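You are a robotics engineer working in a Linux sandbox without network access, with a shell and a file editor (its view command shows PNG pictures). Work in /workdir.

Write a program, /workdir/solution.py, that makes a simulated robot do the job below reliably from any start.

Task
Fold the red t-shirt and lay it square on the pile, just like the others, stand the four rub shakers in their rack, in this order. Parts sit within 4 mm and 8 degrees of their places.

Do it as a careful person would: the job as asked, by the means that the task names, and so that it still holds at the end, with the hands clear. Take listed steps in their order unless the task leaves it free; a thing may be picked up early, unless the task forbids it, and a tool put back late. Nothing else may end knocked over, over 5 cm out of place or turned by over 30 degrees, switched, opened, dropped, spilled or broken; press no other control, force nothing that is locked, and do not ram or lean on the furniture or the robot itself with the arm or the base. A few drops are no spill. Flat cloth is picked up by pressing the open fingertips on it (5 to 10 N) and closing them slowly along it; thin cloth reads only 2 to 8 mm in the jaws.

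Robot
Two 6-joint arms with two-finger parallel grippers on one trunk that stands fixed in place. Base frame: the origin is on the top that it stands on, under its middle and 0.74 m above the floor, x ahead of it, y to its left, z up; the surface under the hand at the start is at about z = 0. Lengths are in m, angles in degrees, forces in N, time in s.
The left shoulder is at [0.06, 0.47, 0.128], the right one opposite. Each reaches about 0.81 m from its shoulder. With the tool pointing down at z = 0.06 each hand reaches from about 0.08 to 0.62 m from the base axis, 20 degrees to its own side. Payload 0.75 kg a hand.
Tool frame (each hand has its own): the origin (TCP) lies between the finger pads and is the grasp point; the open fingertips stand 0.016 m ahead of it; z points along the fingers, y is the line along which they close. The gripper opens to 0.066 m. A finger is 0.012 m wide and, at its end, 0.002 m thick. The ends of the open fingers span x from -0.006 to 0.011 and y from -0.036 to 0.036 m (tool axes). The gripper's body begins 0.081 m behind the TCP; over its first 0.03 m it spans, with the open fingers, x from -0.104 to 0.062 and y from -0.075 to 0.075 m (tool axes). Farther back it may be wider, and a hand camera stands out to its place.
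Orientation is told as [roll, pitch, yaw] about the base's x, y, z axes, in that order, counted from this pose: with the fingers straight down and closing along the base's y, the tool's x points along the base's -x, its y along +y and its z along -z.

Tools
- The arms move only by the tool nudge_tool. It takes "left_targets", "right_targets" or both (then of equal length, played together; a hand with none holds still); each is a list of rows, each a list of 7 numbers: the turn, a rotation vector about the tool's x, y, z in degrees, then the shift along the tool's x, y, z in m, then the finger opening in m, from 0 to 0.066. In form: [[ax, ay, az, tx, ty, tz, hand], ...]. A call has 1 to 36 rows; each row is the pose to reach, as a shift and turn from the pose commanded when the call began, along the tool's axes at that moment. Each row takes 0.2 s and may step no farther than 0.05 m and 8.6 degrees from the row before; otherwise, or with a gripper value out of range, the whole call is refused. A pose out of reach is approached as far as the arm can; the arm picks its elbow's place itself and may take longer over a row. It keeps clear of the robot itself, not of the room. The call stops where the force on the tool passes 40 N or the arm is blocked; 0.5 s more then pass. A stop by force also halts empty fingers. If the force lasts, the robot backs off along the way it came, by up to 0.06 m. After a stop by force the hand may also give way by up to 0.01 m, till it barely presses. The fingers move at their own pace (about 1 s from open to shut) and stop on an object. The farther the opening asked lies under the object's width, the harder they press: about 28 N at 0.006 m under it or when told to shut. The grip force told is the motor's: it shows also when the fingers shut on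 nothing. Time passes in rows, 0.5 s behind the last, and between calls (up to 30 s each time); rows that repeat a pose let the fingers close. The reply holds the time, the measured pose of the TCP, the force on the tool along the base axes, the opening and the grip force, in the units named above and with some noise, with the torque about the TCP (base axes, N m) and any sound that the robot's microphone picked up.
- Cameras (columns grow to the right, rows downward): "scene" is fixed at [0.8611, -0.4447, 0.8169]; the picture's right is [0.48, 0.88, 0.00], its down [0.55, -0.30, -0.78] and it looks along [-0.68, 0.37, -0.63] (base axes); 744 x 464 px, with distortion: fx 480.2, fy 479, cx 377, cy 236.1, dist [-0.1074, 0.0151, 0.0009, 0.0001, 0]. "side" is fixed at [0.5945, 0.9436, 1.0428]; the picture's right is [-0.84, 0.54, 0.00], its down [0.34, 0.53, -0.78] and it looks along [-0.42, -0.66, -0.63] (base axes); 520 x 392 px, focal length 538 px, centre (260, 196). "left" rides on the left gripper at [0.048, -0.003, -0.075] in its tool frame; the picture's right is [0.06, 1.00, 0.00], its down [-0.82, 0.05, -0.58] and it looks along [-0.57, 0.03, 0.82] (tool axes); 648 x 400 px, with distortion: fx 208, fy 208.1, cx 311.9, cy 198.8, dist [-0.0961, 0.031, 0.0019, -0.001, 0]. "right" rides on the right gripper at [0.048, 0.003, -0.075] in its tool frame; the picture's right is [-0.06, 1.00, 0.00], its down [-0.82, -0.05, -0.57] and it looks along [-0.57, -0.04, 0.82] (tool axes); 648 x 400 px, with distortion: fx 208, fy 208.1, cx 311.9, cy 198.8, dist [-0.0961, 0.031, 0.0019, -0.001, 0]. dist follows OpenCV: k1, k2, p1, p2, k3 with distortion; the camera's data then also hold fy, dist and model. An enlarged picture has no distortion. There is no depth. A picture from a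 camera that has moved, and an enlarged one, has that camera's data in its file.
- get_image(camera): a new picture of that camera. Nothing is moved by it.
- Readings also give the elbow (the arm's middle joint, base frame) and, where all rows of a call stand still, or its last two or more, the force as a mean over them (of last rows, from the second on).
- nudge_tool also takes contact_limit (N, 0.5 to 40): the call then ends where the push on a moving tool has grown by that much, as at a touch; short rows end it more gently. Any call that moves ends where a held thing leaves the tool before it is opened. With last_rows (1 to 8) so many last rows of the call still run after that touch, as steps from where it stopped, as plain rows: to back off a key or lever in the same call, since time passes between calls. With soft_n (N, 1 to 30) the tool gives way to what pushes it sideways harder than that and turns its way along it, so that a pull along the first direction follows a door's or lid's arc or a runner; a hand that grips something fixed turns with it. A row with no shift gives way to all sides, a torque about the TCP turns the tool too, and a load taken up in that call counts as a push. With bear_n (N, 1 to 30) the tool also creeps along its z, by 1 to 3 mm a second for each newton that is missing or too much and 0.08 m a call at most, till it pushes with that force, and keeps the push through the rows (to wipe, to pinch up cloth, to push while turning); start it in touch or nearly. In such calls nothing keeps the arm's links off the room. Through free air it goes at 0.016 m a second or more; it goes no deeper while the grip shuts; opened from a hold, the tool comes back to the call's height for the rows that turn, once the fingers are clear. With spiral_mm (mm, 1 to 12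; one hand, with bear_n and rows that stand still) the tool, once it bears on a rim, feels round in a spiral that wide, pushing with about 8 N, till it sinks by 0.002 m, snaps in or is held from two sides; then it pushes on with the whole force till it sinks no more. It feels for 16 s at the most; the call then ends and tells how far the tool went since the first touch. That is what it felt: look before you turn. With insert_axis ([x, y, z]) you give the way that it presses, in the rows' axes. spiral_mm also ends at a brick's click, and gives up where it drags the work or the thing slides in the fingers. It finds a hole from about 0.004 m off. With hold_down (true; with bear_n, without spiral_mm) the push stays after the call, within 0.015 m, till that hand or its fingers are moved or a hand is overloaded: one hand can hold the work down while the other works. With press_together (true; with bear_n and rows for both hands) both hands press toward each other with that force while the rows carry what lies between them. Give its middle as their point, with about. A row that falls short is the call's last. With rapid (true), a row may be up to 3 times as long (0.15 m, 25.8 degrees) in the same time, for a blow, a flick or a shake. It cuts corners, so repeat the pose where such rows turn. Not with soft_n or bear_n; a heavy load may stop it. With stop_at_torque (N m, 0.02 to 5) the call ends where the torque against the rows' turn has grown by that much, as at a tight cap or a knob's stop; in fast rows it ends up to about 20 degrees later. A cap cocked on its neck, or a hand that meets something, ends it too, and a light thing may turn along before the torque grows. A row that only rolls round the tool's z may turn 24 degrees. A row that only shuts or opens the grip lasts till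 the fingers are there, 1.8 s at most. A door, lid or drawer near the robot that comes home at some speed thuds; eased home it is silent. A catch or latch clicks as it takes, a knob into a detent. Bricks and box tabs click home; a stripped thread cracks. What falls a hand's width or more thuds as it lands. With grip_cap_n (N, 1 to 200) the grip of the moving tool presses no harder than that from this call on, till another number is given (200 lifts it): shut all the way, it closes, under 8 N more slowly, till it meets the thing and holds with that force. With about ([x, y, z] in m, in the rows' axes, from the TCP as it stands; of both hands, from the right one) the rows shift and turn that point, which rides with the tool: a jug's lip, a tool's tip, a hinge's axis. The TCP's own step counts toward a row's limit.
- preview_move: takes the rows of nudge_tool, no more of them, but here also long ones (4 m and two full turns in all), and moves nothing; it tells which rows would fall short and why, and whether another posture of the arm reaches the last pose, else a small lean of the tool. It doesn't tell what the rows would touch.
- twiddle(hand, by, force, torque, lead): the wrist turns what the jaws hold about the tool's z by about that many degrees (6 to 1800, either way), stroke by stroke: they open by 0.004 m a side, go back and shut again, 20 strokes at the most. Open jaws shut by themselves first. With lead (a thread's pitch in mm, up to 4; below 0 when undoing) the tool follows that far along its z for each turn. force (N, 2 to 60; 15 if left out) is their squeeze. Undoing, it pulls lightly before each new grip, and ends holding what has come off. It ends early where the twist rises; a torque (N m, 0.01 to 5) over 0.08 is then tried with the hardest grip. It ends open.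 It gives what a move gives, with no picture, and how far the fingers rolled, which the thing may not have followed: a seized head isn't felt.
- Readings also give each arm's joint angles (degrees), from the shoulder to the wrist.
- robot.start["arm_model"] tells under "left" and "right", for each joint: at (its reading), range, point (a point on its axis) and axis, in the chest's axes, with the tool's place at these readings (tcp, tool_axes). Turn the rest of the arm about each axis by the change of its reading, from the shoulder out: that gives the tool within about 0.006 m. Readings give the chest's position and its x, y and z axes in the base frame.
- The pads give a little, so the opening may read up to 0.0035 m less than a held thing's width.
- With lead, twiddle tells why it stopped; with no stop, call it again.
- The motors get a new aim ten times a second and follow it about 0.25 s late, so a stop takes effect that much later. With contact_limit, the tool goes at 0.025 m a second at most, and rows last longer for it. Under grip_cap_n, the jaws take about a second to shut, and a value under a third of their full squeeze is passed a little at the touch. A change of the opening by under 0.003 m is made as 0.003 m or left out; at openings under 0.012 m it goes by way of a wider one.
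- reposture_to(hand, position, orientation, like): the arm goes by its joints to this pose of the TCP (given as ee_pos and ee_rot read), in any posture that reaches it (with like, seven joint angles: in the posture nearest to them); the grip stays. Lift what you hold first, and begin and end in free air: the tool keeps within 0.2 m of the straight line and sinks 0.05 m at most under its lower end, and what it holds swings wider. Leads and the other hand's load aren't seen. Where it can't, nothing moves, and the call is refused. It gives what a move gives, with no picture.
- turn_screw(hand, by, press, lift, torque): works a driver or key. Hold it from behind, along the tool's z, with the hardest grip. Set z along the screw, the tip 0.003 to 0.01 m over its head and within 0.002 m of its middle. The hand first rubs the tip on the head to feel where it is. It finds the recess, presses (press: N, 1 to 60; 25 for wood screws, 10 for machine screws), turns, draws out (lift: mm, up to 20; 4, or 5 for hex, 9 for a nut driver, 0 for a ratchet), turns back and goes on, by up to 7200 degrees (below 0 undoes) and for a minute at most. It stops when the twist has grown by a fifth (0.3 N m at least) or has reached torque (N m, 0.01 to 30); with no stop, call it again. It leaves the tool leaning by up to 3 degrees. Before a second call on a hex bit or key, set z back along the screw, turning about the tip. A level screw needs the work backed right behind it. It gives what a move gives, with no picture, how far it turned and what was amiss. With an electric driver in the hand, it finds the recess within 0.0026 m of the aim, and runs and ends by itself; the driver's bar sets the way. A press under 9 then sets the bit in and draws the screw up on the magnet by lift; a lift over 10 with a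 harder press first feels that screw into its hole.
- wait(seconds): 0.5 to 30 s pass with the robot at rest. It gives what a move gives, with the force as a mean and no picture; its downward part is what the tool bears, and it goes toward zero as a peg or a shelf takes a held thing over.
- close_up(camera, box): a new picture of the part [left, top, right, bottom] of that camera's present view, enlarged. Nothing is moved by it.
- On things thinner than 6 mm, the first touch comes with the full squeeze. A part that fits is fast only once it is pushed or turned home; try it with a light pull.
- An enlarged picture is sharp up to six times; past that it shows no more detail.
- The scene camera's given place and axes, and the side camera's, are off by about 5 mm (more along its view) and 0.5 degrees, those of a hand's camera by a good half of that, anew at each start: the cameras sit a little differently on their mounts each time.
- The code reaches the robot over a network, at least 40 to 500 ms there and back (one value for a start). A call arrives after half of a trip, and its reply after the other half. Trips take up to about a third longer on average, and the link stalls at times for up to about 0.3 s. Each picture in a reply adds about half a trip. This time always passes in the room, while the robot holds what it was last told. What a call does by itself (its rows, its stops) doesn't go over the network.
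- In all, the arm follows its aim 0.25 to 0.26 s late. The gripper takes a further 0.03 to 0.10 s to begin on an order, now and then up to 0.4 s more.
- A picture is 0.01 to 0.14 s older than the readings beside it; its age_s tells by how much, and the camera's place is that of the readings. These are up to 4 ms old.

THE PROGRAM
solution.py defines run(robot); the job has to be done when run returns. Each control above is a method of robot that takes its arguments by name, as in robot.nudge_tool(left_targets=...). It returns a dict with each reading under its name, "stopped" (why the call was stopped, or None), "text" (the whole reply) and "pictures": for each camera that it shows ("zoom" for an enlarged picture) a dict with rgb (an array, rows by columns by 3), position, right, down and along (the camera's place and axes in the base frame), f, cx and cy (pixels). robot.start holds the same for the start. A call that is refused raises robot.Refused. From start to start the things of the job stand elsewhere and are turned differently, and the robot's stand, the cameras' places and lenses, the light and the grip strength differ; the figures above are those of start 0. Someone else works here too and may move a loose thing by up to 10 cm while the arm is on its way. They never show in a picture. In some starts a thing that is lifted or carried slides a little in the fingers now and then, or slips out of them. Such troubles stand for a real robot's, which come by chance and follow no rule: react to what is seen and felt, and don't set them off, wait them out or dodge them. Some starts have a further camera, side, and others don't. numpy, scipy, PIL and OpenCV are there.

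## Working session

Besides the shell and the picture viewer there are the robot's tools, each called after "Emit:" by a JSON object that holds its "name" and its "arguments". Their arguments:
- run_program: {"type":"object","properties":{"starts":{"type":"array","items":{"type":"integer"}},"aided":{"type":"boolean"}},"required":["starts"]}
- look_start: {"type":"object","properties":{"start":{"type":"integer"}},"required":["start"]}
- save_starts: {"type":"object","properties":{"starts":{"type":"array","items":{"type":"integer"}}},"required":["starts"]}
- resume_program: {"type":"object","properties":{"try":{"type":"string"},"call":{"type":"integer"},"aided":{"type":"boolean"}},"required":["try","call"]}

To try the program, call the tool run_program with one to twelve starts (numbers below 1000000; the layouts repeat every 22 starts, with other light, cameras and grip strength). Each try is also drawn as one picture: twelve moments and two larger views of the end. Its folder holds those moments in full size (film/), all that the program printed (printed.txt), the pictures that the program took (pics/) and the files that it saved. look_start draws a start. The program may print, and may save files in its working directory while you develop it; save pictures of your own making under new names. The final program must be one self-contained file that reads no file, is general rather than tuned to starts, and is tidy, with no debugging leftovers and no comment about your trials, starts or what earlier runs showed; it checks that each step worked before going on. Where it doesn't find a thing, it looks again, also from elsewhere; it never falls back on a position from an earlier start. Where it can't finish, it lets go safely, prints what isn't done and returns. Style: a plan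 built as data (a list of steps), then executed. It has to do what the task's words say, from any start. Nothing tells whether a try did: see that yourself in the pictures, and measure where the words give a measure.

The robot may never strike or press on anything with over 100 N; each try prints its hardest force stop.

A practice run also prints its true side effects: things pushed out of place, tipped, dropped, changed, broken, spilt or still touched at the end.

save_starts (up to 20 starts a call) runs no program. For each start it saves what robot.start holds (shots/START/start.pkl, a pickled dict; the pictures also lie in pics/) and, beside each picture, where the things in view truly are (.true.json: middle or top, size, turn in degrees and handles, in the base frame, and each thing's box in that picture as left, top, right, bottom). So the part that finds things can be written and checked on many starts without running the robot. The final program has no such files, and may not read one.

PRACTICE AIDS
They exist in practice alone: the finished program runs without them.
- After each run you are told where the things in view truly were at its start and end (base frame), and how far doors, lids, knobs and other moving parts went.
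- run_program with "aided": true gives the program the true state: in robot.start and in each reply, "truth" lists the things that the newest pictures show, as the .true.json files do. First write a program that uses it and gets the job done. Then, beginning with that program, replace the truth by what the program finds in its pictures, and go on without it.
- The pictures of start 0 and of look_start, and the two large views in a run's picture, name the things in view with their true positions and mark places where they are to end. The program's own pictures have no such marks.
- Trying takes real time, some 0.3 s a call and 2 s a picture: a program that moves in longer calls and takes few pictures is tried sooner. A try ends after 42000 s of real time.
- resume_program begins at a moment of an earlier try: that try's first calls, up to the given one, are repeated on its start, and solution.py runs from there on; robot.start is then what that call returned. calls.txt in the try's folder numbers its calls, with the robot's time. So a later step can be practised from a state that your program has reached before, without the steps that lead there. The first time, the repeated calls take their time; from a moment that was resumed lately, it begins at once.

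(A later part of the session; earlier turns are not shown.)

```bash
cd /workdir; cat dev/x_dev.py dev/x7.py dev/x5.py dev/mk dev/mkr dev/D.py dev/ms.py dev/zs.py dev/sh.py dev/u.py dev/t6.py dev/fake.py
```

```text
import pickle
KEYS={0: [0.8611, -0.4447, 0.8169], 1: [0.7478, 0.2271, 0.8163], 2: [0.8541, 0.2491, 0.8313], 3: [0.2683, 0.7929, 1.0738], 4: [0.9828, 0.1521, 0.8279], 5: [0.6093, -0.5188, 1.1902], 6: [0.0495, -0.5448, 0.9983], 7: [0.6767, -0.1217, 0.9905], 8: [1.1013, 0.6173, 0.9086], 9: [0.7106, -0.5382, 1.1465], 10: [-0.0473, 0.7638, 1.2941], 11: [0.7795, 0.3854, 0.6086], 12: [1.0785, 0.3218, 0.8714], 13: [0.6958, 0.1759, 0.9681], 14: [0.8486, 0.0836, 0.8948], 15: [0.3443, 0.847, 0.6523], 16: [0.9339, 0.4815, 1.0687], 17: [-0.0033, 0.5659, 0.8991], 18: [0.7715, 0.384, 0.8658], 19: [0.6913, 0.3875, 0.81], 20: [0.5069, 0.4492, 0.9773], 21: [1.0272, 0.0637, 0.7745], 22: [0.7999, 0.1817, 0.9378], 23: [0.2074, -1.2481, 1.2381], 24: [0.7654, 0.2095, 0.9243], 25: [1.0669, 0.2261, 0.9479], 26: [0.9275, 0.2658, 0.8678], 27: [0.5721, -0.3276, 0.8598], 28: [0.6448, -0.2214, 0.9765], 29: [0.5665, 0.3926, 0.9526], 30: [0.0231, -0.8779, 0.8083], 31: [0.7595, -0.2829, 0.7368], 32: [0.5636, 0.5141, 0.9338], 33: [0.6334, 0.3467, 0.8107], 34: [0.804, 0.0475, 0.7408], 35: [0.8356, -0.385, 1.1967], 36: [1.1995, 0.1278, 1.0251], 37: [1.5198, 0.0324, 1.1095], 38: [0.946, 0.1506, 1.2001], 39: [0.8218, 0.1685, 0.7879]}
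def start_no(robot):
    p=robot.start['pictures']['scene']['position']
    return min(KEYS,key=lambda k:np.abs(np.array(KEYS[k])-p).sum())
LOG=[]
def log(*a):
    s=' '.join(str(np.round(x,3)) if isinstance(x,(np.ndarray,float)) else str(x) for x in a); LOG.append(s); open('log.txt','w').write('\n'.join(LOG)+'\n')
def mosaic(name,views,frame,h=.006,u=(-.06,.44),v=(-.27,.27),res=.001,pts=None,lines=()):
    g=np.stack(np.meshgrid(np.arange(*u,res),np.arange(*v,res),indexing='ij'),-1); W=frame.world(g,h); ims=[]
    for V in views:
        im=np.nan_to_num(V.sample(V.rgb,W)).astype(np.uint8)[...,::-1].copy()
        for a,b in lines: cv2.line(im,*[(int((p[1]-v[0])/res),int((p[0]-u[0])/res)) for p in (a,b)],(0,255,0),1)
        ims.append(im)
    cv2.imwrite(name+'.png',np.hstack(ims))
def zoom(rig,cam,P,r=.25):
    V=rig.look(cam) if cam in HANDS else rig.fixed[cam]
    px=V.project(np.array([P+[a,b,c] for a in(-r,r) for b in(-r,r) for c in(0,.1)])); H,W=V.rgb.shape[:2]
    box=[max(0,px[:,0].min()),max(0,px[:,1].min()),min(W,px[:,0].max()),min(H,px[:,1].max())]
    try: rig.robot.close_up(camera=cam,box=[int(b) for b in box])
    except Exception as e: log('zoom',e)
def begin(robot):
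    rig=Rig(robot); rig.fixed={c:View(robot.start['pictures'][c]) for c in rig.fixed_cameras}
    shirt=spot_shirt([View(p,rig.arms.get(c)) for c,p in robot.start['pictures'].items()])
    views=[v for c in CALIBRATION_VIEWS for v in look_from_both_sides(rig,shirt,*c)]
    shirt,q=calibrate(list(rig.arms.values()),views,shirt); log('cal',shirt.origin,shirt.yaw,np.array(q),rig.reply['clock'])
    return rig,shirt
def state(rig,name,**k): pickle.dump(dict(arms={h:dict(a.__dict__) for h,a in rig.arms.items()},**{n:(v.origin,v.yaw) if isinstance(v,Frame) else v for n,v in k.items()}),open(name+'.pkl','wb'))
def edge(L,axis,at,band,reach=.05):
    m=(abs(L[:,axis]-at)<reach)&(L[:,1-axis]>band[0])&(L[:,1-axis]<band[1]); return float(np.median(L[m,axis])) if m.sum()>2 else at
def tipl(rig,h,f): t=tip_of(rig.where(h)); return np.r_[f.local(t),t[2]]
def over(rig,f,moves,k,zend,look=None):
    "moves: hand->(from,to,R0,R1)"
    paths={}
    for h,(a,b,R0,R1) in moves.items():
        a,b=np.array(a),np.array(b); d=np.linalg.norm(b-a)/2
        paths[h]=[rig.arms[h].upright(f.point(*(a+t*(b-a)),.012+(zend-.012)*t+max(k*d-.006,.012)*(1-abs(2*t-1))),blend(pose(Z,R0),pose(Z,R1),t)[:3,:3]) for t in (.25,.5,.75,1)]
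    ok=rig.follow(paths,step=.02); log(' end',ok,[(rig.opening(h),tipl(rig,h,f).round(3).tolist()) for h in moves],'' if ok else rig.reply['text'][:300])
    if look: look()
    rig.set_grip(list(moves),[.03]); P={}
    for h,(a,b,R0,R1) in moves.items():
        e=paths[h][-1]; t=tip_of(e)+f.world(unit(np.array(b)-a)*.015)-f.point(0,0); P[h]=[rig.arms[h].upright(t,e[:3,:3]),rig.arms[h].upright(t+.06*Z,e[:3,:3])]
    rig.follow(P,step=.02)
def grab(rig,f,T,op):
    ok=pinch(rig,T,op); log('pinch',ok,[(h[0],rig.opening(h),tipl(rig,h,f).round(3).tolist()) for h in T],rig.reply['clock'])
def both(rig,f,u=.19): return look_from_both_sides(rig,f,u,0.0,.42,-90,25,-90)
def park(rig,f,h): s=SIDE[h]; rig.travel({h:rig.arms[h].viewpoint(f.point(.19,0),.42,pointing_down(f.yaw-s*90,25,f.yaw-s*90))})
def spy(cls,name,f):
    old=getattr(cls,name)
    def new(*a,**k):
        r=old(*a,**k); f(r,*a); return r
    setattr(cls,name,new)
def tsh(rig,p):
    T=[t for t in rig.robot.get_image(camera='scene').get('truth',[]) if t['name']=='rub shaker']
    return min(T,key=lambda t:np.linalg.norm(np.array(t['centre'])-p)) if T else None
def print(*a): log('PRINT',*a)
mm=lambda v:(np.asarray(v)*1000).round(1).tolist()
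def run(robot):
    rig,shirt=begin(robot); table=Table(rig); work=ShakerWork(rig,table); state(rig,'s0',shirt=shirt)
    _fs,_fr=fit_shaker,fit_rack
    def fs(v,g): r=_fs(v,g); log(' fit',r and mm(r.centre-g.centre),round(_fs.shown if hasattr(_fs,'shown') else globals()['fit_shaker'].shown,2),g.stands); return r
    def fr(v,g): r=_fr(v,g); log(' rack',r and (mm(r.origin-g.origin),round(r.yaw,1)),[int(x) for x in globals()['fit_rack'].shown]); return r
    globals().update(fit_shaker=fs,fit_rack=fr)
    spy(Table,'survey',lambda r,t:log('survey',[(mm(s.centre)[:2],s.stands,round(float(s.vote),1)) for s in t.loose],mm(t.rack.origin),t.rack.yaw,mm(t.pile.origin),t.pile.yaw,rig.reply['clock']))
    spy(ShakerWork,'_lower',lambda r,w,h,t:log(' lower',mm(rig.where(h)[:3,3]-t[:3,3]),str(rig.reply['stopped'])[:30]))
    spy(ShakerWork,'_insert',lambda r,w,h,t:log(' insert',r,mm(rig.where(h)[:3,3]-t[:3,3])))
    def held(r,w,h,*a):
        P=rig.where(h); rig.look(h); T=rig.robot.get_image(camera='scene').get('truth',[]); t=min([t for t in T if t['name']=='rub shaker'],key=lambda t:np.linalg.norm(np.array(t['centre'])-P[:3,3]),default=None)
        log('carried',h,rig.opening(h),t and (mm(t['centre']-P[:3,3]),t['tilt']),rig.reply['clock'])
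    spy(ShakerWork,'_carry',held)
    spy(Rig,'follow',lambda r,g,*a:r or log('  stop',str(g.reply['stopped'])[:150],[k for k in g.reply if 'reach' in k],[mm(g.where(h)[:3,3]) for h in a[0]]))
    try:
        table.survey()
        for i in range(4): work.rack_one()
    except Trouble as e: log('TROUBLE',e)
    rig.rest(*HANDS)
MID,UP=(.121,.205),(.103,.216)
# sleeve pt, du_mid, du_end, k, turn
VAR={2:(MID,0,-.015,.6,1),7:(MID,.03,-.015,.6,2),36:(UP,.03,-.02,.6,1),14:(UP,0,-.02,.45,2),
     21:(MID,-.02,-.005,1.1,1),28:(MID,.04,-.025,.8,2),22:(MID,.015,-.01,.4,1),29:(UP,-.02,-.005,1.1,2)}
def release(rig,f,ends,way):
    rig.set_grip(list(ends),[.03]); P={}
    for h,e in ends.items():
        t=tip_of(e)+f.world(np.array(way))-f.point(0,0); P[h]=[rig.arms[h].upright(t,e[:3,:3]),rig.arms[h].upright(t+.06*Z,e[:3,:3])]
    rig.follow(P,step=.02)
def tpile(rig,off):
    t=max([t for t in rig.robot.get_image(camera='scene')['truth'] if t['name'].startswith('folded')],key=lambda t:t['centre'][2]); return Frame(at_height(t['centre'],0)+off,t['yaw']-90)
def push(rig,pile,goal,s):
    arm=rig.arms['left']; d=pile.local(goal); c=np.array([np.clip(d[0]/d[1]*s*.098,-.04,.04),s*.098]); R=pointing_down(pile.yaw-90,18,pile.yaw-s*90)
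    rig.travel({'left':arm.upright(pile.point(c[0],s*.13,.012),R)},height=.19,grip=.066)
    ok=rig.follow({'left':[arm.upright(pile.point(*(c+d*t),.012),R) for t in (0,.5,1)]},step=.012)
    rig.follow({'left':[arm.upright(pile.point(*(c+d+[0,s*.03]),z),R) for z in (.02,.15)]}); log('push',ok,d)
def rect(L):
    L=L[np.linalg.norm(L-np.median(L,0),axis=1)<.2]; (c,(a,b),ang)=cv2.minAreaRect((L*1000).astype(np.float32)); return np.array(c)/1000,(ang+45)%90-45
def run(robot):
    n=start_no(robot); tr=robot.start['truth']; rig,shirt=begin(robot); log(n,VAR[n]); (su,sv),dm,du,k,tv=VAR[n]; F=.09
    t=[t for t in tr if t['name']=='red t-shirt'][0]; off=shirt.point(.18,0)-at_height(t['centre'],0); home=tpile(rig,off)
    poly=PATTERN; G=[((-.06,y),(-.02,y)) for y in(-.09,.09)]+[((.4,y),(.44,y)) for y in(-.09,.09)]; U=(.04,.12,.2,.28,.36)
    park(rig,shirt,'right')
    for i,hand in enumerate(HANDS):
        s=SIDE[hand]; arm=rig.arms[hand]; R=lambda a:pointing_down(shirt.yaw+s*a)
        grab(rig,shirt,{hand:arm.level_jaws(shirt.point(su,s*sv,.004),R(-32))},.03)
        ve=2*F-sv+.022; d=(sv-ve)/2
        P=[arm.upright(shirt.point(su+a,s*(sv-2*d*t),z),R(-32+64*t)) for t,a,z in((.25,dm*.6,.006+k*d/2),(.5,dm,k*d),(.8,dm*.8+du*.2,.014+k*d*.4),(1,du,.022))]
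        rig.follow({hand:P},step=.02); release(rig,shirt,{hand:P[-1]},(0,-s*.015))
        for attempt in (0,1):
            views=both(rig,shirt); pts=cloth_outline(views,.005); old=shirt
            shirt=track(shirt,pts,poly,lambda p:(p[:,1]*s<.06)&(abs(p[:,1])<.27)&(p[:,0]<.45))
            L=shirt.local(pts); f=[edge(L,1,s*.1,(u-.015,u+.015),.06) for u in U]; log('fold',s,np.array(f)); mosaic('hm'[attempt]+'%d'%i,views,shirt,lines=G)
            Q=L*[1,s]; Q=Q[(Q[:,0]>.27)&(Q[:,0]<.42)&(Q[:,1]<.17)]; c=Q[np.argsort(Q[:,1])[-2:]].mean(0); log('hemcorner',c)
            if attempt or c[1]<.118 or c[0]>.372: mosaic('m%d'%i,views,shirt,lines=G); break
            a=c-[0,.011]; grab(rig,shirt,{hand:arm.level_jaws(shirt.point(a[0],s*a[1],.004),R(0))},.03)
            P=[arm.upright(shirt.point(u,s*v,z),R(0)) for u,v,z in((a[0]+.01,.1,.045),(.368,.065,.04),(.376,.04,.018))]
            rig.follow({hand:P},step=.02); release(rig,shirt,{hand:P[-1]},(0,-s*.015))
        if i==0: poly=np.vstack([HALF_PATTERN[:7],[(.008,f[0])],np.c_[U,f],[(.386,f[-1])],PATTERN[14:]])
        state(rig,'s%d'%i,shirt=shirt,home=home,off=off)
    hem=edge(L,0,.386,(-.03,.03)); E={s:edge(L,1,s*.09,(.33,.38)) for s in(1,-1)}
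    R={h:pointing_down(shirt.yaw-s*90,28,shirt.yaw-s*90) for h,s in SIDE.items()}
    M={h:((hem-.013,E[s]-s*.018),(.035,s*(E[1]-E[-1]-.036)/2),R[h],R[h]) for h,s in SIDE.items()}
    grab(rig,shirt,{h:rig.arms[h].level_jaws(shirt.point(*m[0],.012),m[2]) for h,m in M.items()},.036)
    over(rig,shirt,M,.8,.028)
    views=both(rig,shirt,.1); mosaic('m2',views,shirt,h=.012,lines=G); zoom(rig,'scene',shirt.point(.1,0),.15); state(rig,'s2',shirt=shirt,home=home,off=off)
    c0=shirt.point(.095,0); c1=np.array([.245,-.05,0])
    if tv==1:
        arm=rig.arms['left']; P=[arm.upright(at_height(c0+(c1-c0)*t,.012),pointing_down(60-180*t)) for t in np.linspace(0,1,7)]
        rig.travel({'left':shifted(P[0],.03*Z)},grip=.066); rig.follow({'left':[shifted(P[0],.008*Z)]},step=.01); rig.set_grip(['left'],[.066]*3,bear_n=4); z=tip_of(rig.where('left'))[2]; log('press',z)
        ok=rig.follow({'left':[shifted(p,(z-.012)*Z) for p in P[1:]]},step=.01,bear_n=4); log('turned',ok,tip_of(rig.where('left')))
    else:
        P={h:[rig.arms[h].upright(at_height(c0+(c1-c0)*t-s*.075*heading(shirt.yaw-180*t),.012),R[h]) for t in np.linspace(0,1,13)] for h,s in SIDE.items()}
        rig.travel({h:shifted(P[h][0],.03*Z) for h in P},grip=.012); rig.follow({h:[shifted(P[h][0],.008*Z)] for h in P},step=.01); B=dict(bear_n=3,insert_axis=(-P['left'][0][2,:3]).tolist())
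        rig.set_grip(HANDS,[.012]*3,**B); z={h:tip_of(rig.where(h))[2] for h in P}; log('press',z)
        ok=rig.follow({h:[shifted(p,(z[h]-.012)*Z) for p in P[h][1:]] for h in P},step=.012,**B); log('turned',ok,[tip_of(rig.where(h)).round(3) for h in P])
    rig.follow({h:[shifted(rig.where(h),.05*Z)] for h in (HANDS[:tv])}); rig.set_grip(HANDS,[.066])
    pk=Frame(c1,0); views=both(rig,pk,0); mosaic('m3',views,pk,h=.012,u=(-.25,.25)); zoom(rig,'scene',c1,.15)
    L=pk.local(cloth_outline(views,.012)); c,a=rect(L[np.linalg.norm(L,axis=1)<.19]); pk=Frame(pk.point(*c),a); L=pk.local(cloth_outline(views,.012)); log('pack',pk.origin,a)
    nose=edge(L,0,-.1,(-.06,.06)); E={s:edge(L,1,s*.09,(nose+.015,nose+.05)) for s in(1,-1)}; log('nose',nose,E); state(rig,'s3',pk=pk,home=home,off=off,nose=nose,E=E)
    push(rig,home,np.array([min(home.origin[0],.37),.17,0]),1); park(rig,shirt,'left'); pile=tpile(rig,off); log('pile',pile.origin,pile.yaw-home.yaw)
    Rf=lambda f:{h:pointing_down(f.yaw-s*90,28,f.yaw-s*90) for h,s in SIDE.items()}; R=Rf(pk); w=(E[1]-E[-1])/2-.02; mid=(E[1]+E[-1])/2
    grab(rig,pk,{h:rig.arms[h].level_jaws(pk.point(nose+.018,mid+s*w,.02),R[h]) for h,s in SIDE.items()},.046)
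    def at(f,u,v,z): return {h:rig.arms[h].upright(f.point(u,v+s*w,z),Rf(f)[h]) for h,s in SIDE.items()}
    def go(*W,step=.02): ok=rig.follow({h:[x[h] for x in W] for h in HANDS},step=step); log('go',ok,[rig.opening(h) for h in HANDS],'' if ok else rig.reply['text'][:300]); return W[-1]
    go(at(pk,nose+.05,mid,.09),at(pk,nose+.11,mid,.18),at(pk,nose+.13,mid,.30)); zoom(rig,'scene',pk.point(0,0,.12),.18)
    go(at(pile,-.115,0,.30),at(pile,-.115,0,.265)); rig.wait(1); zoom(rig,'scene',pile.point(0,0,.1),.2)
    e=go(*[at(pile,a,0,z) for a,z in((-.08,.235),(0,.18),(.055,.125),(.082,.09))],step=.015); log('laid',[tipl(rig,h,pile).round(3) for h in HANDS])
    release(rig,pile,e,(.015,0)); rig.set_grip(HANDS,[.066])
    mosaic('m4',both(rig,pile,0),pile,h=.075,u=(-.25,.25)); zoom(rig,'scene',pile.point(0,0,.0),.15); state(rig,'s4',pile=pile,home=home,off=off)
    rig.travel({'right':rig.arms['right'].upright(np.array([.3,-.3,.25]),pointing_down(0))})
    push(rig,pile,home.origin,-1); pile=tpile(rig,off); log('back',pile.origin-home.origin,pile.yaw-home.yaw)
    rig.travel({'left':rig.arms['left'].viewpoint(pile.point(-.02,0,.08),.38,pointing_down(pile.yaw))}); mosaic('m5',[rig.look('left')],pile,h=.075,u=(-.25,.25)); zoom(rig,'scene',pile.point(0,0,.0),.15)
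#!/bin/bash
cd /workdir/dev; cat "$@" > ../solution.py; date
#!/usr/bin/env python3
"mkr exp.py RUN:state ... : dev build with embedded states"
import sys,pickle,base64,os
sys.path.insert(0,'/workdir/dev'); from u import start
S={}
for a in sys.argv[2:]:
    run,n,name=a.split(':'); d=pickle.load(open(f'/workdir/runs/{run}_start{n}/{name}.pkl','rb')); S[int(n)]=d
mods=os.environ.get('M','a_geom b_arm c_view d_cal e_cloth').split()
src=''.join(open(f'/workdir/dev/{m}.py').read() for m in mods+['x_dev'])+'\nimport base64\nSTATES=pickle.loads(base64.b64decode(%r))\n'%base64.b64encode(pickle.dumps(S)).decode()+'''
def resume(robot):
    rig=Rig.__new__(Rig); rig.robot=robot; rig.arms={}; p=robot.get_image(camera='scene')['pictures']['scene']; rig.fixed={'scene':View(p)}; rig.fixed_cameras=['scene']
    n=min(KEYS,key=lambda k:np.abs(np.array(KEYS[k])-p['position']).sum()); d=dict(STATES[n])
    for h,v in d.pop('arms').items(): a=Arm.__new__(Arm); a.__dict__.update(v); rig.arms[h]=a
    rig.wait(.5)
    return rig,n,{k:Frame(*v) if isinstance(v,tuple) and len(v)==2 and np.shape(v[0])==(3,) else v for k,v in d.items()}
'''+open('/workdir/dev/'+sys.argv[1]).read()
open('/workdir/solution.py','w').write(src); os.system('date')
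"offline data: calibrated views of an earlier run"
from L import *
def load(run,n,name='s0',pat='0[0-2]*'):
    d=pickle.load(open(f'/workdir/runs/{run}_start{n}/{name}.pkl','rb')); arms={}
    for h,v in d.pop('arms').items(): a=Arm.__new__(Arm); a.__dict__.update(v); arms[h]=a
    V=[]
    for f in sorted(glob.glob(f'/workdir/runs/{run}_start{n}/pics/{pat}.png')):
        c=f.split('_')[-1][:-4]
        if c=='zoom': continue
        v=View(loadpic(f),arms.get(c)); v.name=f.split('/')[-1][:-4]; V.append(v)
    return arms,V,d
import cv2,numpy as np,sys,glob,re
rows=[]; runs=sorted(glob.glob(f'/workdir/runs/{sys.argv[1]}_start*'),key=lambda s:int(re.search(r'start(\d+)',s)[1])); k=float(sys.argv[3]) if len(sys.argv)>3 else .7
for name in sys.argv[2].split(','):
    ims=[]
    for r in runs:
        im=cv2.imread(f'{r}/{name}.png')
        if im is None: im=np.zeros((500,540,3),np.uint8)
        w=im.shape[1]//2
        im=np.hstack([im[:,w+120:w+270],im[:,270:420]]) if im.shape[1]>600 else im[:,120:420].copy()
        cv2.putText(im,r.split('start')[1],(3,20),0,.7,(0,255,255),2); ims.append(cv2.resize(im,None,fx=k,fy=k,interpolation=cv2.INTER_AREA))
    rows.append(np.hstack(ims))
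cv2.imwrite('/tmp/a.png',np.vstack(rows))
import cv2,numpy as np,sys,glob
rows=[]; S=int(sys.argv[3]) if len(sys.argv)>3 else 300
for r in sys.argv[1].split(','):
    fs=eval('sorted(glob.glob("/workdir/runs/%s/pics/*zoom.png"))[%s]'%(r.replace(':','_start'),sys.argv[2])); ims=[]
    for f in fs:
        im=cv2.imread(f); k=S/max(im.shape[:2]); im=cv2.resize(im,None,fx=k,fy=k,interpolation=cv2.INTER_AREA); o=np.zeros((S,S,3),np.uint8); o[:im.shape[0],:im.shape[1]]=im[:S,:S]; cv2.putText(o,r+' '+f.split('/')[-1][:3],(3,14),0,.5,(0,255,255),1); ims.append(o)
    rows.append(np.hstack(ims))
W=max(r.shape[1] for r in rows); cv2.imwrite('/tmp/a.png',np.vstack([np.pad(r,((0,0),(0,W-r.shape[1]),(0,0))) for r in rows]))
#!/usr/bin/env python3
"sh.py run cols [pattern/indices]: contact sheet of a run's pictures -> /tmp/a.png"
import sys,glob,cv2,numpy as np,os,re
run=sorted(glob.glob('/workdir/runs/%s'%(sys.argv[1] if 'start' in sys.argv[1] else sys.argv[1]+'*')))[-1]; cols=int(sys.argv[2]); fs=[f for f in sorted(glob.glob(run+'/pics/*.png')) if not os.path.basename(f).startswith('000')]
if len(sys.argv)>3 and sys.argv[3]: fs=[f for f in fs if re.search(sys.argv[3],os.path.basename(f))]
if len(sys.argv)>4: fs=eval('fs[%s]'%sys.argv[4])
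W=min(1800//cols,744); H=int(W*.625); ims=[]
for f in fs:
    im=cv2.imread(f); k=min(W/im.shape[1],H/im.shape[0]); im=cv2.resize(im,None,fx=k,fy=k,interpolation=cv2.INTER_AREA); o=np.zeros((H,W,3),np.uint8); o[:im.shape[0],:im.shape[1]]=im[:H,:W]
    cv2.putText(o,os.path.basename(f)[:-4],(3,14),0,0.5,(0,255,255),1); ims.append(o)
while len(ims)%cols: ims.append(ims[0]*0)
cv2.imwrite(os.environ.get('O','/tmp/a.png'),np.vstack([np.hstack(ims[i:i+cols]) for i in range(0,len(ims),cols)]))
import pickle,json,glob,os,numpy as np,cv2
from scipy.spatial.transform import Rotation as Rot
np.set_printoptions(precision=4,suppress=True,linewidth=200)
def start(i): return pickle.load(open(f'/workdir/shots/{i}/start.pkl','rb'))
def truth(i):
    th={}
    for f in glob.glob(f'/workdir/shots/{i}/pics/*.true.json'):
        for t in json.load(open(f))['things']: th[(t['name'],tuple(t['centre']))]=t
    return [th[k] for k in sorted(th)]
def loadpic(p):
    p=p[:-4] if p.endswith('.png') else p
    d=json.load(open(p+'.json')); d['rgb']=cv2.imread(p+'.png')[:,:,::-1].copy(); return d
def proj(c,P):
    P=np.asarray(P,float); R=np.array([c['right'],c['down'],c['along']]); q=(P-np.array(c['position']))@R.T
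    z=np.maximum(q[...,2],1e-3); x=q[...,0]/z; y=q[...,1]/z
    if c.get('dist') is not None:
        k1,k2,p1,p2,k3=c['dist']; r=np.minimum(x*x+y*y,6); g=1+k1*r+k2*r*r+k3*r**3
        x,y=x*g+2*p1*x*y+p2*(r+2*x*x),y*g+p1*(r+2*y*y)+2*p2*x*y
    return np.stack([c['cx']+c['f']*x,c['cy']+c.get('fy',c['f'])*y],-1)
def top(c,z=0,x=(-0.1,0.6),y=(-0.7,0.7),res=0.001):
    X,Y=np.meshgrid(np.arange(x[0],x[1],res),np.arange(y[0],y[1],res),indexing='ij')
    uv=proj(c,np.stack([X,Y,X*0+z],-1)).astype(np.float32)-0.5
    return cv2.remap(c['rgb'],uv[...,0],uv[...,1],cv2.INTER_LINEAR)
from fake import *
src=open('/workdir/solution.py').read(); os.chdir('/tmp/w')
for i in map(int,sys.argv[1:]):
    g={'__name__':'__main__'}; exec(compile(src,'sol','exec'),g); g['cloth_rays']=lambda v:np.array([[0,0,1.]])
    def fs(v,s): return s
    def fr(v,s): return s
    fs.shown=1; fr.shown=(1,1); g['fit_shaker']=fs; g['fit_rack']=fr; T=truth(i); F=g['Frame']
    def sh(v):
        S=[g['Shaker'](np.array(t['centre']),Z) for t in T if t['name']=='rub shaker']
        if os.environ.get('LIE'): S[i%4].centre[2]=.023; S[i%4].axis=heading(i*77)
        for s in S: s.vote=1
        return S
    g['spot_shakers']=sh; t=max([t for t in T if t['name'].startswith('folded')],key=lambda t:t['centre'][2]); g['spot_pile']=lambda v:F(at_height(t['centre'],0),t['yaw']-90)
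    old=g['spot']; k=[t for t in T if t['name']=='display rack'][0]; g['spot']=lambda v,c,*a:F(at_height(k['centre'],0),0) if c==g['View'].brown else old(v,c,*a)
    r=Sim(i); r.held=.045; t0=time.time(); fs.__dict__; 
    class K(dict):
        def __getitem__(s,k): return {'fit_shaker':fs,'fit_rack':fr}.get(k) or dict.__getitem__(s,k)
    src2=None; g['globals']=lambda:type('G',(),{'update':staticmethod(g.update),'__getitem__':lambda s,k:fs if k=='fit_shaker' else fr})()
    g['run'](r); print(i,r.n,r.rows,round(time.time()-t0),'min sep',min(np.linalg.norm((t['left']-t['right'])[:3,3]) for t in r.tr[150:]).round(3),[l for l in g['LOG'] if 'PRINT' in l or 'TROUBLE' in l][:2])
"kinematic stand-in for the robot: checks row limits, returns the start's pictures"
from L import *
class Sim:
    class Refused(Exception): pass
    def __init__(s,i):
        s.start=start(i); s.start['truth']=truth(i); s.r={k:v for k,v in s.start.items()}; s.n=0; s.rows=0
        s.P={h:pose(s.r[h+'_ee_pos'],Rotation.from_euler('xyz',s.r[h+'_ee_rot'],degrees=True).as_matrix()@FINGERS_DOWN) for h in HANDS}; s.P0=dict(s.P); s.tr=[]
    def nudge_tool(s,left_targets=None,right_targets=None,**o):
        s.n+=1; P0=dict(s.P); T={h:np.array(t) for h,t in (('left',left_targets),('right',right_targets)) if t is not None}
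        for k in range(len(next(iter(T.values())))):
            for h,t in T.items():
                assert 1<=len(t)<=36 and 0<=t[k,6]<=.066
                Q=P0[h]@pose(t[k,3:6],turn(t[k,:3],1)); a=np.linalg.norm(turn_between(s.P[h],Q)); d=np.linalg.norm((Q-s.P[h])[:3,3])
                assert a<8.6 and d<.05,(h,k,a,d)
                s.P[h]=Q; s.r[h+'_gripper_width']=t[k,6] or getattr(s,'held',.003)
            s.rows+=1; s.tr.append(dict(s.P))
        for h in HANDS: s.r[h+'_ee_pos']=s.P[h][:3,3].tolist(); s.r[h+'_ee_rot']=Rotation.from_matrix(s.P[h][:3,:3]@FINGERS_DOWN).as_euler('xyz',degrees=True).tolist()
        s.r['stopped']=None; s.r['clock']=s.rows*.2+s.n*.7; return dict(s.r)
    def wait(s,seconds): return dict(s.r)
    def get_image(s,camera):
        p=dict(s.start['pictures'][camera])
        if camera in HANDS:
            D=s.P[camera]@np.linalg.inv(s.P0[camera]); p['position']=(D@np.r_[p['position'],1])[:3]
            for k in('right','down','along'): p[k]=D[:3,:3]@p[k]
            p['rgb']=p['rgb']*0+120
        return {'pictures':{camera:p},'truth':s.truth(camera)}
    def truth(s,c):
        s.k=getattr(s,'k',0)+(c=='scene')
        return [dict(t,centre=[min(t['centre'][0],.37),.17,t['centre'][2]]) if 0 else t for t in s.start['truth']]
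    def close_up(s,camera,box): return {}
```

```bash
cd /workdir; for n in 1 15; do echo == $n; cut -c1-220 runs/013_start$n/log.txt | tail -n +2 | head -60; done
```

```text
== 1
survey [([220.0, -264.0], np.True_, 1.8), ([58.0, 306.0], np.True_, 1.4), ([34.0, -258.0], np.True_, 1.2), ([208.0, 414.0], np.True_, 1.0)] [364.0, -292.0, 0.0] 0.0 [396.0, 420.0, 0.0] 15.0 41.7
 rack ([-8.5, -3.3, 1.9], 0.1) [60, 58]
 rack ([1.3, 1.5, 3.7], -0.1) [102, 105]
 fit [-6.0, -9.6, -0.4] 0.72 True
carried right 0.045 ([0.7, -3.6, -20.1], 1) 70.7
 lower [-1.1, -0.8, 0.7] None
 lower [1.3, 1.8, 0.2] None
 insert True [1.3, 1.8, -3.8]
 fit [-0.1, -0.3, -1.7] 0.55 True
 rack ([-1.3, 0.5, 2.5], 0.3) [49, 74]
 rack ([1.3, -0.0, -1.3], 0.0) [89, 90]
 fit [2.5, -3.6, 0.6] 0.75 True
carried right 0.045 ([1.5, -2.4, -20.9], 1) 99.2
 lower [-1.1, -0.8, -0.6] None
 lower [0.8, -0.0, 0.9] None
 insert True [0.8, -0.0, -3.1]
 fit None 0.18 True
PRINT a shaker does not stand where it was put; looking again
survey [([58.0, 300.0], np.True_, 1.3), ([322.0, -330.0], np.True_, 1.0), ([208.0, 432.0], np.True_, 0.7)] [364.0, -292.0, 0.0] 0.0 [396.0, 420.0, 0.0] 15.0 129.5
 rack ([-8.8, 1.1, 1.3], 0.2) [62, 39]
 rack ([1.4, -1.8, 3.1], 0.1) [87, 58]
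 fit None 0.29 True
PRINT a shaker is not where it was; looking again
survey [([58.0, 306.0], np.True_, 1.2), ([316.0, -324.0], np.True_, 1.0), ([208.0, 432.0], np.True_, 0.6)] [364.0, -292.0, 0.0] 0.0 [396.0, 420.0, 0.0] 15.0 159.3
 rack ([-9.6, 1.1, 0.7], 0.1) [48, 44]
 rack ([2.1, -2.1, 3.8], 0.1) [101, 57]
 fit None 0.23 True
PRINT a shaker is not where it was; looking again
survey [([58.0, 306.0], np.True_, 1.4), ([316.0, -324.0], np.True_, 1.0), ([202.0, 426.0], np.True_, 0.7)] [364.0, -292.0, 0.0] 0.0 [396.0, 420.0, 0.0] 15.0 189.1
 rack ([-9.5, 1.3, 0.5], 0.0) [52, 44]
 rack ([2.0, -2.3, 4.1], 0.1) [106, 56]
 fit None 0.23 True
PRINT a shaker is not where it was; looking again
survey [([58.0, 306.0], np.True_, 1.3), ([322.0, -330.0], np.True_, 0.9), ([208.0, 432.0], np.True_, 0.7)] [364.0, -292.0, 0.0] 0.0 [396.0, 420.0, 0.0] 15.0 218.8
 rack ([-9.6, 1.2, 0.4], 0.1) [48, 43]
 rack ([2.0, -1.9, 3.9], 0.1) [100, 53]
 fit None 0.24 True
PRINT a shaker is not where it was; looking again
survey [([58.0, 306.0], np.True_, 1.3), ([322.0, -330.0], np.True_, 0.9), ([202.0, 426.0], np.True_, 0.9)] [364.0, -292.0, 0.0] 0.0 [396.0, 420.0, 0.0] 15.0 249.6
 rack ([-9.4, 1.2, 0.4], 0.0) [55, 45]
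 rack ([1.7, -2.1, 4.0], 0.0) [104, 57]
 fit None 0.22 True
PRINT a shaker is not where it was; looking again
survey [([58.0, 306.0], np.True_, 1.4), ([316.0, -324.0], np.True_, 1.0), ([208.0, 432.0], np.True_, 0.7)] [364.0, -292.0, 0.0] 0.0 [396.0, 420.0, 0.0] 15.0 280.2
 rack ([-9.4, 1.3, 1.1], 0.0) [66, 40]
 rack ([1.9, -2.2, 3.9], 0.1) [88, 58]
 fit None 0.18 True
PRINT a shaker is not where it was; looking again
survey [([58.0, 306.0], np.True_, 1.4), ([322.0, -330.0], np.True_, 1.0), ([208.0, 414.0], np.True_, 0.7)] [364.0, -292.0, 0.0] 0.0 [396.0, 420.0, 0.0] 15.0 311.3
TROUBLE a shaker could not be brought to its place
== 15
survey [([202.0, 324.0], np.True_, 2.2), ([220.0, -342.0], np.True_, 2.0), ([130.0, -246.0], np.True_, 1.4), ([232.0, 498.0], np.True_, 1.0)] [356.0, -292.0, 0.0] 3.0 [396.0, 412.0, 0.0] -3.0 42.3
 rack ([-6.5, -3.1, 1.5], 0.7) [54, 55]
 rack ([0.8, 1.9, 2.4], 0.2) [111, 83]
 fit [-5.9, 1.0, 1.1] 0.8 True
carried right 0.045 ([6.7, -1.1, -20.2], 0) 64.0
 lower [0.7, 1.1, -0.5] None
 lower [0.7, -0.5, 1.2] None
 insert True [0.7, -0.5, -2.8]
 fit [0.3, -0.5, -1.4] 0.66 True
 rack ([-1.3, -0.7, 1.8], 0.3) [49, 56]
 rack ([1.1, 0.5, -0.7], 0.1) [101, 64]
 fit [-3.4, -2.6, 0.6] 0.83 True
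carried right 0.045 ([6.1, -1.7, -20.3], 1) 94.4
 lower [0.7, -1.6, 0.2] None
 lower [-0.8, 1.0, 1.4] None
 insert True [-0.8, 1.0, -2.6]
 fit None 0.25 True
PRINT a shaker does not stand where it was put; looking again
survey [([202.0, 324.0], np.True_, 2.2), ([232.0, 504.0], np.True_, 1.2), ([316.0, -354.0], np.True_, 1.0)] [356.0, -284.0, 0.0] 0.0 [396.0, 412.0, 0.0] -3.0 123.3
 rack ([-8.3, -6.5, 0.5], -0.3) [50, 22]
 rack ([1.2, -1.3, 2.1], -0.4) [84, 42]
 fit None 0.11 True
PRINT a shaker is not where it was; looking again
survey [([196.0, 324.0], np.True_, 2.1), ([226.0, 498.0], np.True_, 1.0), ([310.0, -348.0], np.True_, 1.0)] [356.0, -284.0, 0.0] 0.0 [396.0, 412.0, 0.0] -3.0 154.2
 rack ([-8.6, -6.3, 0.7], -0.4) [44, 31]
 rack ([1.2, -2.3, 2.2], -0.4) [82, 37]
 fit None 0.16 True
PRINT a shaker is not where it was; looking again
survey [([202.0, 324.0], np.True_, 2.1), ([232.0, 498.0], np.True_, 1.1), ([310.0, -348.0], np.True_, 0.8)] [356.0, -284.0, 0.0] 0.0 [396.0, 412.0, 0.0] -3.0 184.2
 rack ([-8.6, -6.1, 0.6], -0.2) [41, 29]
 rack ([1.3, -2.2, 2.6], -0.4) [81, 39]
 fit None 0.11 True
PRINT a shaker is not where it was; looking again
survey [([202.0, 324.0], np.True_, 2.2), ([232.0, 504.0], np.True_, 1.1), ([316.0, -354.0], np.True_, 1.0)] [356.0, -284.0, 0.0] 0.0 [396.0, 412.0, 0.0] -3.0 214.8
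 rack ([-8.4, -6.4, 0.6], -0.2) [43, 28]
 rack ([1.2, -1.9, 2.4], -0.4) [78, 37]
 fit None 0.16 True
PRINT a shaker is not where it was; looking again
survey [([196.0, 324.0], np.True_, 2.2), ([316.0, -360.0], np.True_, 1.1), ([232.0, 498.0], np.True_, 1.0)] [356.0, -284.0, 0.0] 0.0 [396.0, 412.0, 0.0] -3.0 245.8
 rack ([-8.6, -6.6, 0.4], -0.2) [41, 29]
 rack ([1.2, -1.6, 2.3], -0.7) [84, 41]
 fit None 0.17 True
PRINT a shaker is not where it was; looking again
survey [([202.0, 324.0], np.True_, 2.3), ([232.0, 498.0], np.True_, 1.1), ([310.0, -342.0], np.True_, 0.9)] [356.0, -284.0, 0.0] 0.0 [396.0, 412.0, 0.0] -3.0 276.5
 rack ([-8.4, -6.3, 0.2], -0.1) [44, 26]
 rack ([1.1, -2.1, 2.4], -0.5) [88, 38]
 fit None 0.15 True
PRINT a shaker is not where it was; looking again
survey [([196.0, 324.0], np.True_, 2.3), ([232.0, 498.0], np.True_, 1.1), ([316.0, -354.0], np.True_, 1.0)] [356.0, -284.0, 0.0] 0.0 [396.0, 412.0, 0.0] -3.0 306.3
TROUBLE a shaker could not be brought to its place
```

```bash
cd /workdir; for n in 17 20; do echo == $n; cut -c1-220 runs/013_start$n/log.txt | tail -n +2 | head -70; done
```

```text
== 17
survey [([112.0, 210.0], np.True_, 1.4), ([202.0, 336.0], np.True_, 1.4), ([220.0, -354.0], np.True_, 0.9), ([106.0, -312.0], np.True_, 0.4)] [348.0, -396.0, 0.0] 0.0 [404.0, 292.0, 0.0] 3.0 31.0
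 rack ([2.9, -2.5, 1.4], 0.2) [62, 50]
 rack ([1.0, 1.5, 2.7], -0.3) [119, 71]
 fit [-2.2, -7.7, 0.1] 0.8 True
carried right 0.042 ([-9.9, 4.4, -55.7], 15) 50.9
  stop stopped in row 3 (right hand): the force on the tool changed by as much as was asked; the commanded pose now lies on the row's line, as far along as t [] [[391.9, -436.9, 117.4]]
 lower [0.2, 0.3, 12.3] stopped in row 3 (right hand):
 insert False [-0.2, 5.6, 32.7]
carried right 0.042 ([-26.3, 9.8, -45.6], 42) 72.8
  stop stopped in row 3 (right hand): the force on the tool changed by as much as was asked; the commanded pose now lies on the row's line, as far along as t [] [[421.3, -549.6, 102.9]]
 lower [1.3, 0.4, 43.9] stopped in row 3 (right hand):
 fit None 0.29 True
PRINT a shaker does not stand where it was put; looking again
survey [([106.0, 210.0], np.True_, 1.6), ([202.0, 342.0], np.True_, 1.4), ([220.0, -354.0], np.True_, 1.0), ([358.0, -534.0], np.False_, 0.5)] [412.0, -548.0, 0.0] 21.0 [404.0, 292.0, 0.0] 3.0 90.3
 rack ([4.6, -7.4, 1.1], 22.9) [31, 56]
 rack ([0.3, 0.5, 1.3], 22.6) [49, 45]
 fit [2.4, 1.7, 0.2] 0.83 True
carried right 0.045 ([7.4, 1.0, -18.1], 0) 109.0
 lower [1.5, 1.2, -0.2] None
 lower [1.7, -1.0, 3.2] None
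 insert True [1.7, -1.0, -0.8]
 fit [0.9, -1.7, -1.2] 0.76 True
PRINT a shaker cannot be got at; looking again
survey [([106.0, 210.0], np.True_, 1.4), ([202.0, 336.0], np.True_, 1.3), ([358.0, -540.0], np.False_, 0.4)] [420.0, -548.0, 0.0] 27.0 [404.0, 292.0, 0.0] 3.0 133.4
PRINT a shaker cannot be got at; looking again
survey [([106.0, 210.0], np.True_, 3.6), ([202.0, 336.0], np.True_, 2.6), ([352.0, -534.0], np.False_, 0.5)] [412.0, -540.0, 0.0] 27.0 [404.0, 292.0, 0.0] 3.0 169.9
PRINT a shaker cannot be got at; looking again
survey [([106.0, 210.0], np.True_, 1.6), ([202.0, 342.0], np.True_, 1.4), ([364.0, -522.0], np.False_, 0.4)] [420.0, -548.0, 0.0] 27.0 [404.0, 292.0, 0.0] 3.0 189.1
PRINT a shaker cannot be got at; looking again
survey [([106.0, 210.0], np.True_, 1.6), ([208.0, 336.0], np.True_, 1.3), ([364.0, -522.0], np.False_, 0.5)] [412.0, -548.0, 0.0] 27.0 [404.0, 292.0, 0.0] 3.0 206.7
PRINT a shaker cannot be got at; looking again
survey [([106.0, 210.0], np.True_, 1.6), ([202.0, 342.0], np.True_, 1.4), ([364.0, -522.0], np.False_, 0.4)] [420.0, -548.0, 0.0] 27.0 [404.0, 292.0, 0.0] 3.0 224.6
PRINT a shaker cannot be got at; looking again
survey [([106.0, 210.0], np.True_, 3.4), ([202.0, 336.0], np.True_, 2.6), ([346.0, -534.0], np.False_, 0.7)] [412.0, -540.0, 0.0] 27.0 [404.0, 292.0, 0.0] 3.0 262.0
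PRINT a shaker cannot be got at; looking again
survey [([106.0, 210.0], np.True_, 1.6), ([196.0, 342.0], np.True_, 1.3), ([352.0, -534.0], np.False_, 0.5)] [420.0, -548.0, 0.0] 27.0 [404.0, 292.0, 0.0] 3.0 283.3
TROUBLE a shaker could not be brought to its place
== 20
survey [([40.0, 162.0], np.True_, 2.4), ([70.0, -246.0], np.True_, 2.2), ([64.0, 276.0], np.True_, 1.9), ([34.0, -330.0], np.True_, 1.2)] [308.0, -388.0, 0.0] 0.0 [324.0, 300.0, 0.0] -3.0 60.0
 rack ([1.8, -11.1, 1.8], 0.1) [62, 52]
 rack ([1.0, 1.4, 2.5], -0.6) [110, 87]
 fit [7.6, -1.9, 1.3] 0.57 True
carried right 0.045 ([-2.6, 3.1, -20.6], 0) 87.5
 lower [0.7, 0.8, -0.8] None
 lower [-0.2, 0.4, 1.0] None
 insert True [-0.2, 0.4, -3.0]
 fit [1.5, 0.9, -2.5] 0.86 True
 rack ([-1.5, -0.3, 2.3], -0.7) [63, 78]
 rack ([1.2, 0.3, -0.9], -0.7) [87, 64]
 fit [7.7, -7.5, 0.8] 0.81 True
carried right 0.045 ([-3.1, 2.2, -21.5], 0) 115.5
 lower [0.3, 0.2, 0.1] None
 lower [-0.2, -0.1, -0.3] None
 insert True [-0.2, -0.1, -4.3]
 fit [2.9, 0.3, -0.5] 0.36 True
 fit [0.4, -4.2, 1.1] 0.72 True
carried left 0.045 ([-6.6, 4.4, -19.6], 1) 140.0
  stop stopped in row 16 (left hand): the force on the tool changed by as much as was asked; the commanded pose now lies on the row's line, as far along as t [] [[245.6, -1.9, 67.5]]
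 lower [0.6, -1.9, 8.5] stopped in row 16 (left hand):
 fit [1.2, -0.2, -0.5] 0.66 True
 rack ([-2.6, 0.7, 0.7], -1.2) [41, 43]
 rack ([1.1, -0.2, -1.3], -0.9) [70, 43]
 fit [0.5, 1.5, 1.7] 0.74 True
carried right 0.045 ([-5.5, 1.6, -17.6], 2) 172.0
 lower [1.6, -0.7, -1.3] None
  stop stopped in row 8 (right hand): the force on the tool changed by as much as was asked; the commanded pose now lies on the row's line, as far along as t [] [[348.0, -356.9, 90.6]]
 lower [-1.6, 0.9, 11.4] stopped in row 8 (right hand):
 insert True [4.2, -5.7, -4.4]
 fit [-8.1, -12.9, -2.4] 0.78 True
PRINT a shaker does not sit in its ring; looking again
survey [([64.0, 276.0], np.True_, 0.8), ([352.0, -372.0], np.True_, 0.4)] [292.0, -404.0, 0.0] 0.0 [324.0, 300.0, 0.0] -3.0 211.3
 rack ([3.3, -3.3, 0.0], -2.8) [35, 24]
 rack ([1.6, -1.7, 1.1], -4.1) [26, 40]
 fit [-4.0, 6.1, 1.2] 0.47 True
carried right 0.045 ([-7.5, 0.5, -11.1], 0) 232.3
 lower [0.7, -0.4, 0.5] None
  stop stopped in row 10 (right hand): the force on the tool changed by as much as was asked; the commanded pose now lies on the row's line, as far along as  [] [[342.6, -369.7, 81.3]]
 lower [3.0, 2.3, 6.1] stopped in row 10 (right hand)
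 insert True [3.0, 2.3, 2.1]
 fit None 0.27 True
PRINT a shaker does not stand where it was put; looking again
survey [([382.0, -354.0], np.False_, 0.9), ([64.0, 276.0], np.True_, 0.8)] [292.0, -404.0, 0.0] 0.0 [324.0, 300.0, 0.0] -3.0 256.6
PRINT a shaker cannot be got at; looking again
survey [([382.0, -354.0], np.False_, 1.1), ([64.0, 276.0], np.True_, 0.8)] [292.0, -404.0, 0.0] 0.0 [324.0, 300.0, 0.0] -3.0 278.5
PRINT a shaker cannot be got at; looking again
survey [([382.0, -360.0], np.False_, 1.0), ([64.0, 270.0], np.True_, 0.7)] [292.0, -404.0, 0.0] 0.0 [324.0, 300.0, 0.0] -3.0 300.1
PRINT a shaker cannot be got at; looking again
survey [([382.0, -354.0], np.False_, 1.1), ([64.0, 276.0], np.True_, 0.8)] [292.0, -404.0, 0.0] 0.0 [324.0, 300.0, 0.0] -3.0 322.6
PRINT a shaker cannot be got at; looking again
survey [([382.0, -354.0], np.False_, 0.9), ([64.0, 270.0], np.True_, 0.7)] [292.0, -404.0, 0.0] 0.0 [324.0, 300.0, 0.0] -3.0 344.2
TROUBLE a shaker could not be brought to its place
```

```bash
cd /workdir; ls runs/013_start17/pics | sed -n 28,75p | tr '\n' ' '; echo; ls runs/013_start1/pics | sed -n 28,75p | tr '\n' ' '; echo;  cat dev/L.py
```

```text
017_right.png 020_left.json 020_left.png 021_right.json 021_right.png 023_left.json 023_left.png 025_right.json 025_right.png 027_left.json 027_left.png 028_right.json 028_right.png 030_left.json 030_left.png 031_right.json 031_right.png 034_left.json 034_left.png 035_right.json 035_right.png 036_scene.json 036_scene.png 037_side.json 037_side.png 039_right.json 039_right.png 042_right.json 042_right.png 044_right.json 044_right.png 051_right.json 051_right.png 052_scene.json 052_scene.png 058_right.json 058_right.png 059_scene.json 059_scene.png 063_right.json 063_right.png 068_left.json 068_left.png 069_right.json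 069_right.png 072_left.json 072_left.png 073_right.json 
018_right.png 021_left.json 021_left.png 022_right.json 022_right.png 025_left.json 025_left.png 026_right.json 026_right.png 028_left.json 028_left.png 030_right.json 030_right.png 032_left.json 032_left.png 033_right.json 033_right.png 036_left.json 036_left.png 037_right.json 037_right.png 038_scene.json 038_scene.png 039_side.json 039_side.png 042_right.json 042_right.png 044_right.json 044_right.png 047_right.json 047_right.png 056_right.json 056_right.png 057_scene.json 057_scene.png 064_right.json 064_right.png 067_right.json 067_right.png 069_right.json 069_right.png 072_right.json 072_right.png 078_right.json 078_right.png 079_scene.json 079_scene.png 087_right.json 
import os
for _f in os.environ.get('M','a_geom b_arm c_view d_cal e_cloth f_find g_shake').split(): exec(compile(open(f'/workdir/dev/{_f}.py').read(),_f,'exec'))
import pickle,glob,json,sys,time
from u import start,truth,loadpic
np.set_printoptions(precision=2,suppress=True,linewidth=200)
def tframe(t):
    C=np.array(t['own_corners'])[:,:2]; n=np.array(t['neck'])[:2]; src=np.array([[.385,.1505],[.385,-.1505],[.079,-.23],[.079,.23],[0,0]]); dst=np.vstack([C,n])
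    a=src-src.mean(0); b=dst-dst.mean(0); th=np.arctan2((a[:,0]*b[:,1]-a[:,1]*b[:,0]).sum(),(a*b).sum()); M=np.array([[np.cos(th),np.sin(th)],[-np.sin(th),np.cos(th)]])
    return Frame(np.r_[dst.mean(0)-src.mean(0)@M,0],np.degrees(th))
class Fake:
    def __init__(s,i): s.start=start(i)
```

```bash
cd /workdir; cat > dev/cs.py <<'E'
"cs.py cols scale RUN:n:pic,pic ... -> /tmp/a.png"
import sys,cv2,glob,numpy as np
cols=int(sys.argv[1]); k=float(sys.argv[2]); ims=[]
for a in sys.argv[3:]:
    r,n,ps=a.split(':')
    for p in ps.split(','):
        f=sorted(glob.glob(f'/workdir/runs/{r}_start{n}/pics/{p}*.png') or glob.glob(f'/workdir/runs/{r}_start{n}/{p}*.png'))[0]; im=cv2.imread(f); W,H=int(648*k),int(400*k)
        s=min(W/im.shape[1],H/im.shape[0]); im=cv2.resize(im,None,fx=s,fy=s,interpolation=cv2.INTER_AREA); o=np.zeros((H,W,3),np.uint8); o[:im.shape[0],:im.shape[1]]=im[:H,:W]
        cv2.putText(o,f'{n}:{p}',(3,14),0,.5,(0,255,255),1); ims.append(o)
while len(ims)%cols: ims.append(ims[0]*0)
cv2.imwrite('/tmp/a.png',np.vstack([np.hstack(ims[i:i+cols]) for i in range(0,len(ims),cols)]))
E
python3 dev/cs.py 3 0.8 013:17:044,051,058 013:1:056,078,087
```

```text
(no output)
```

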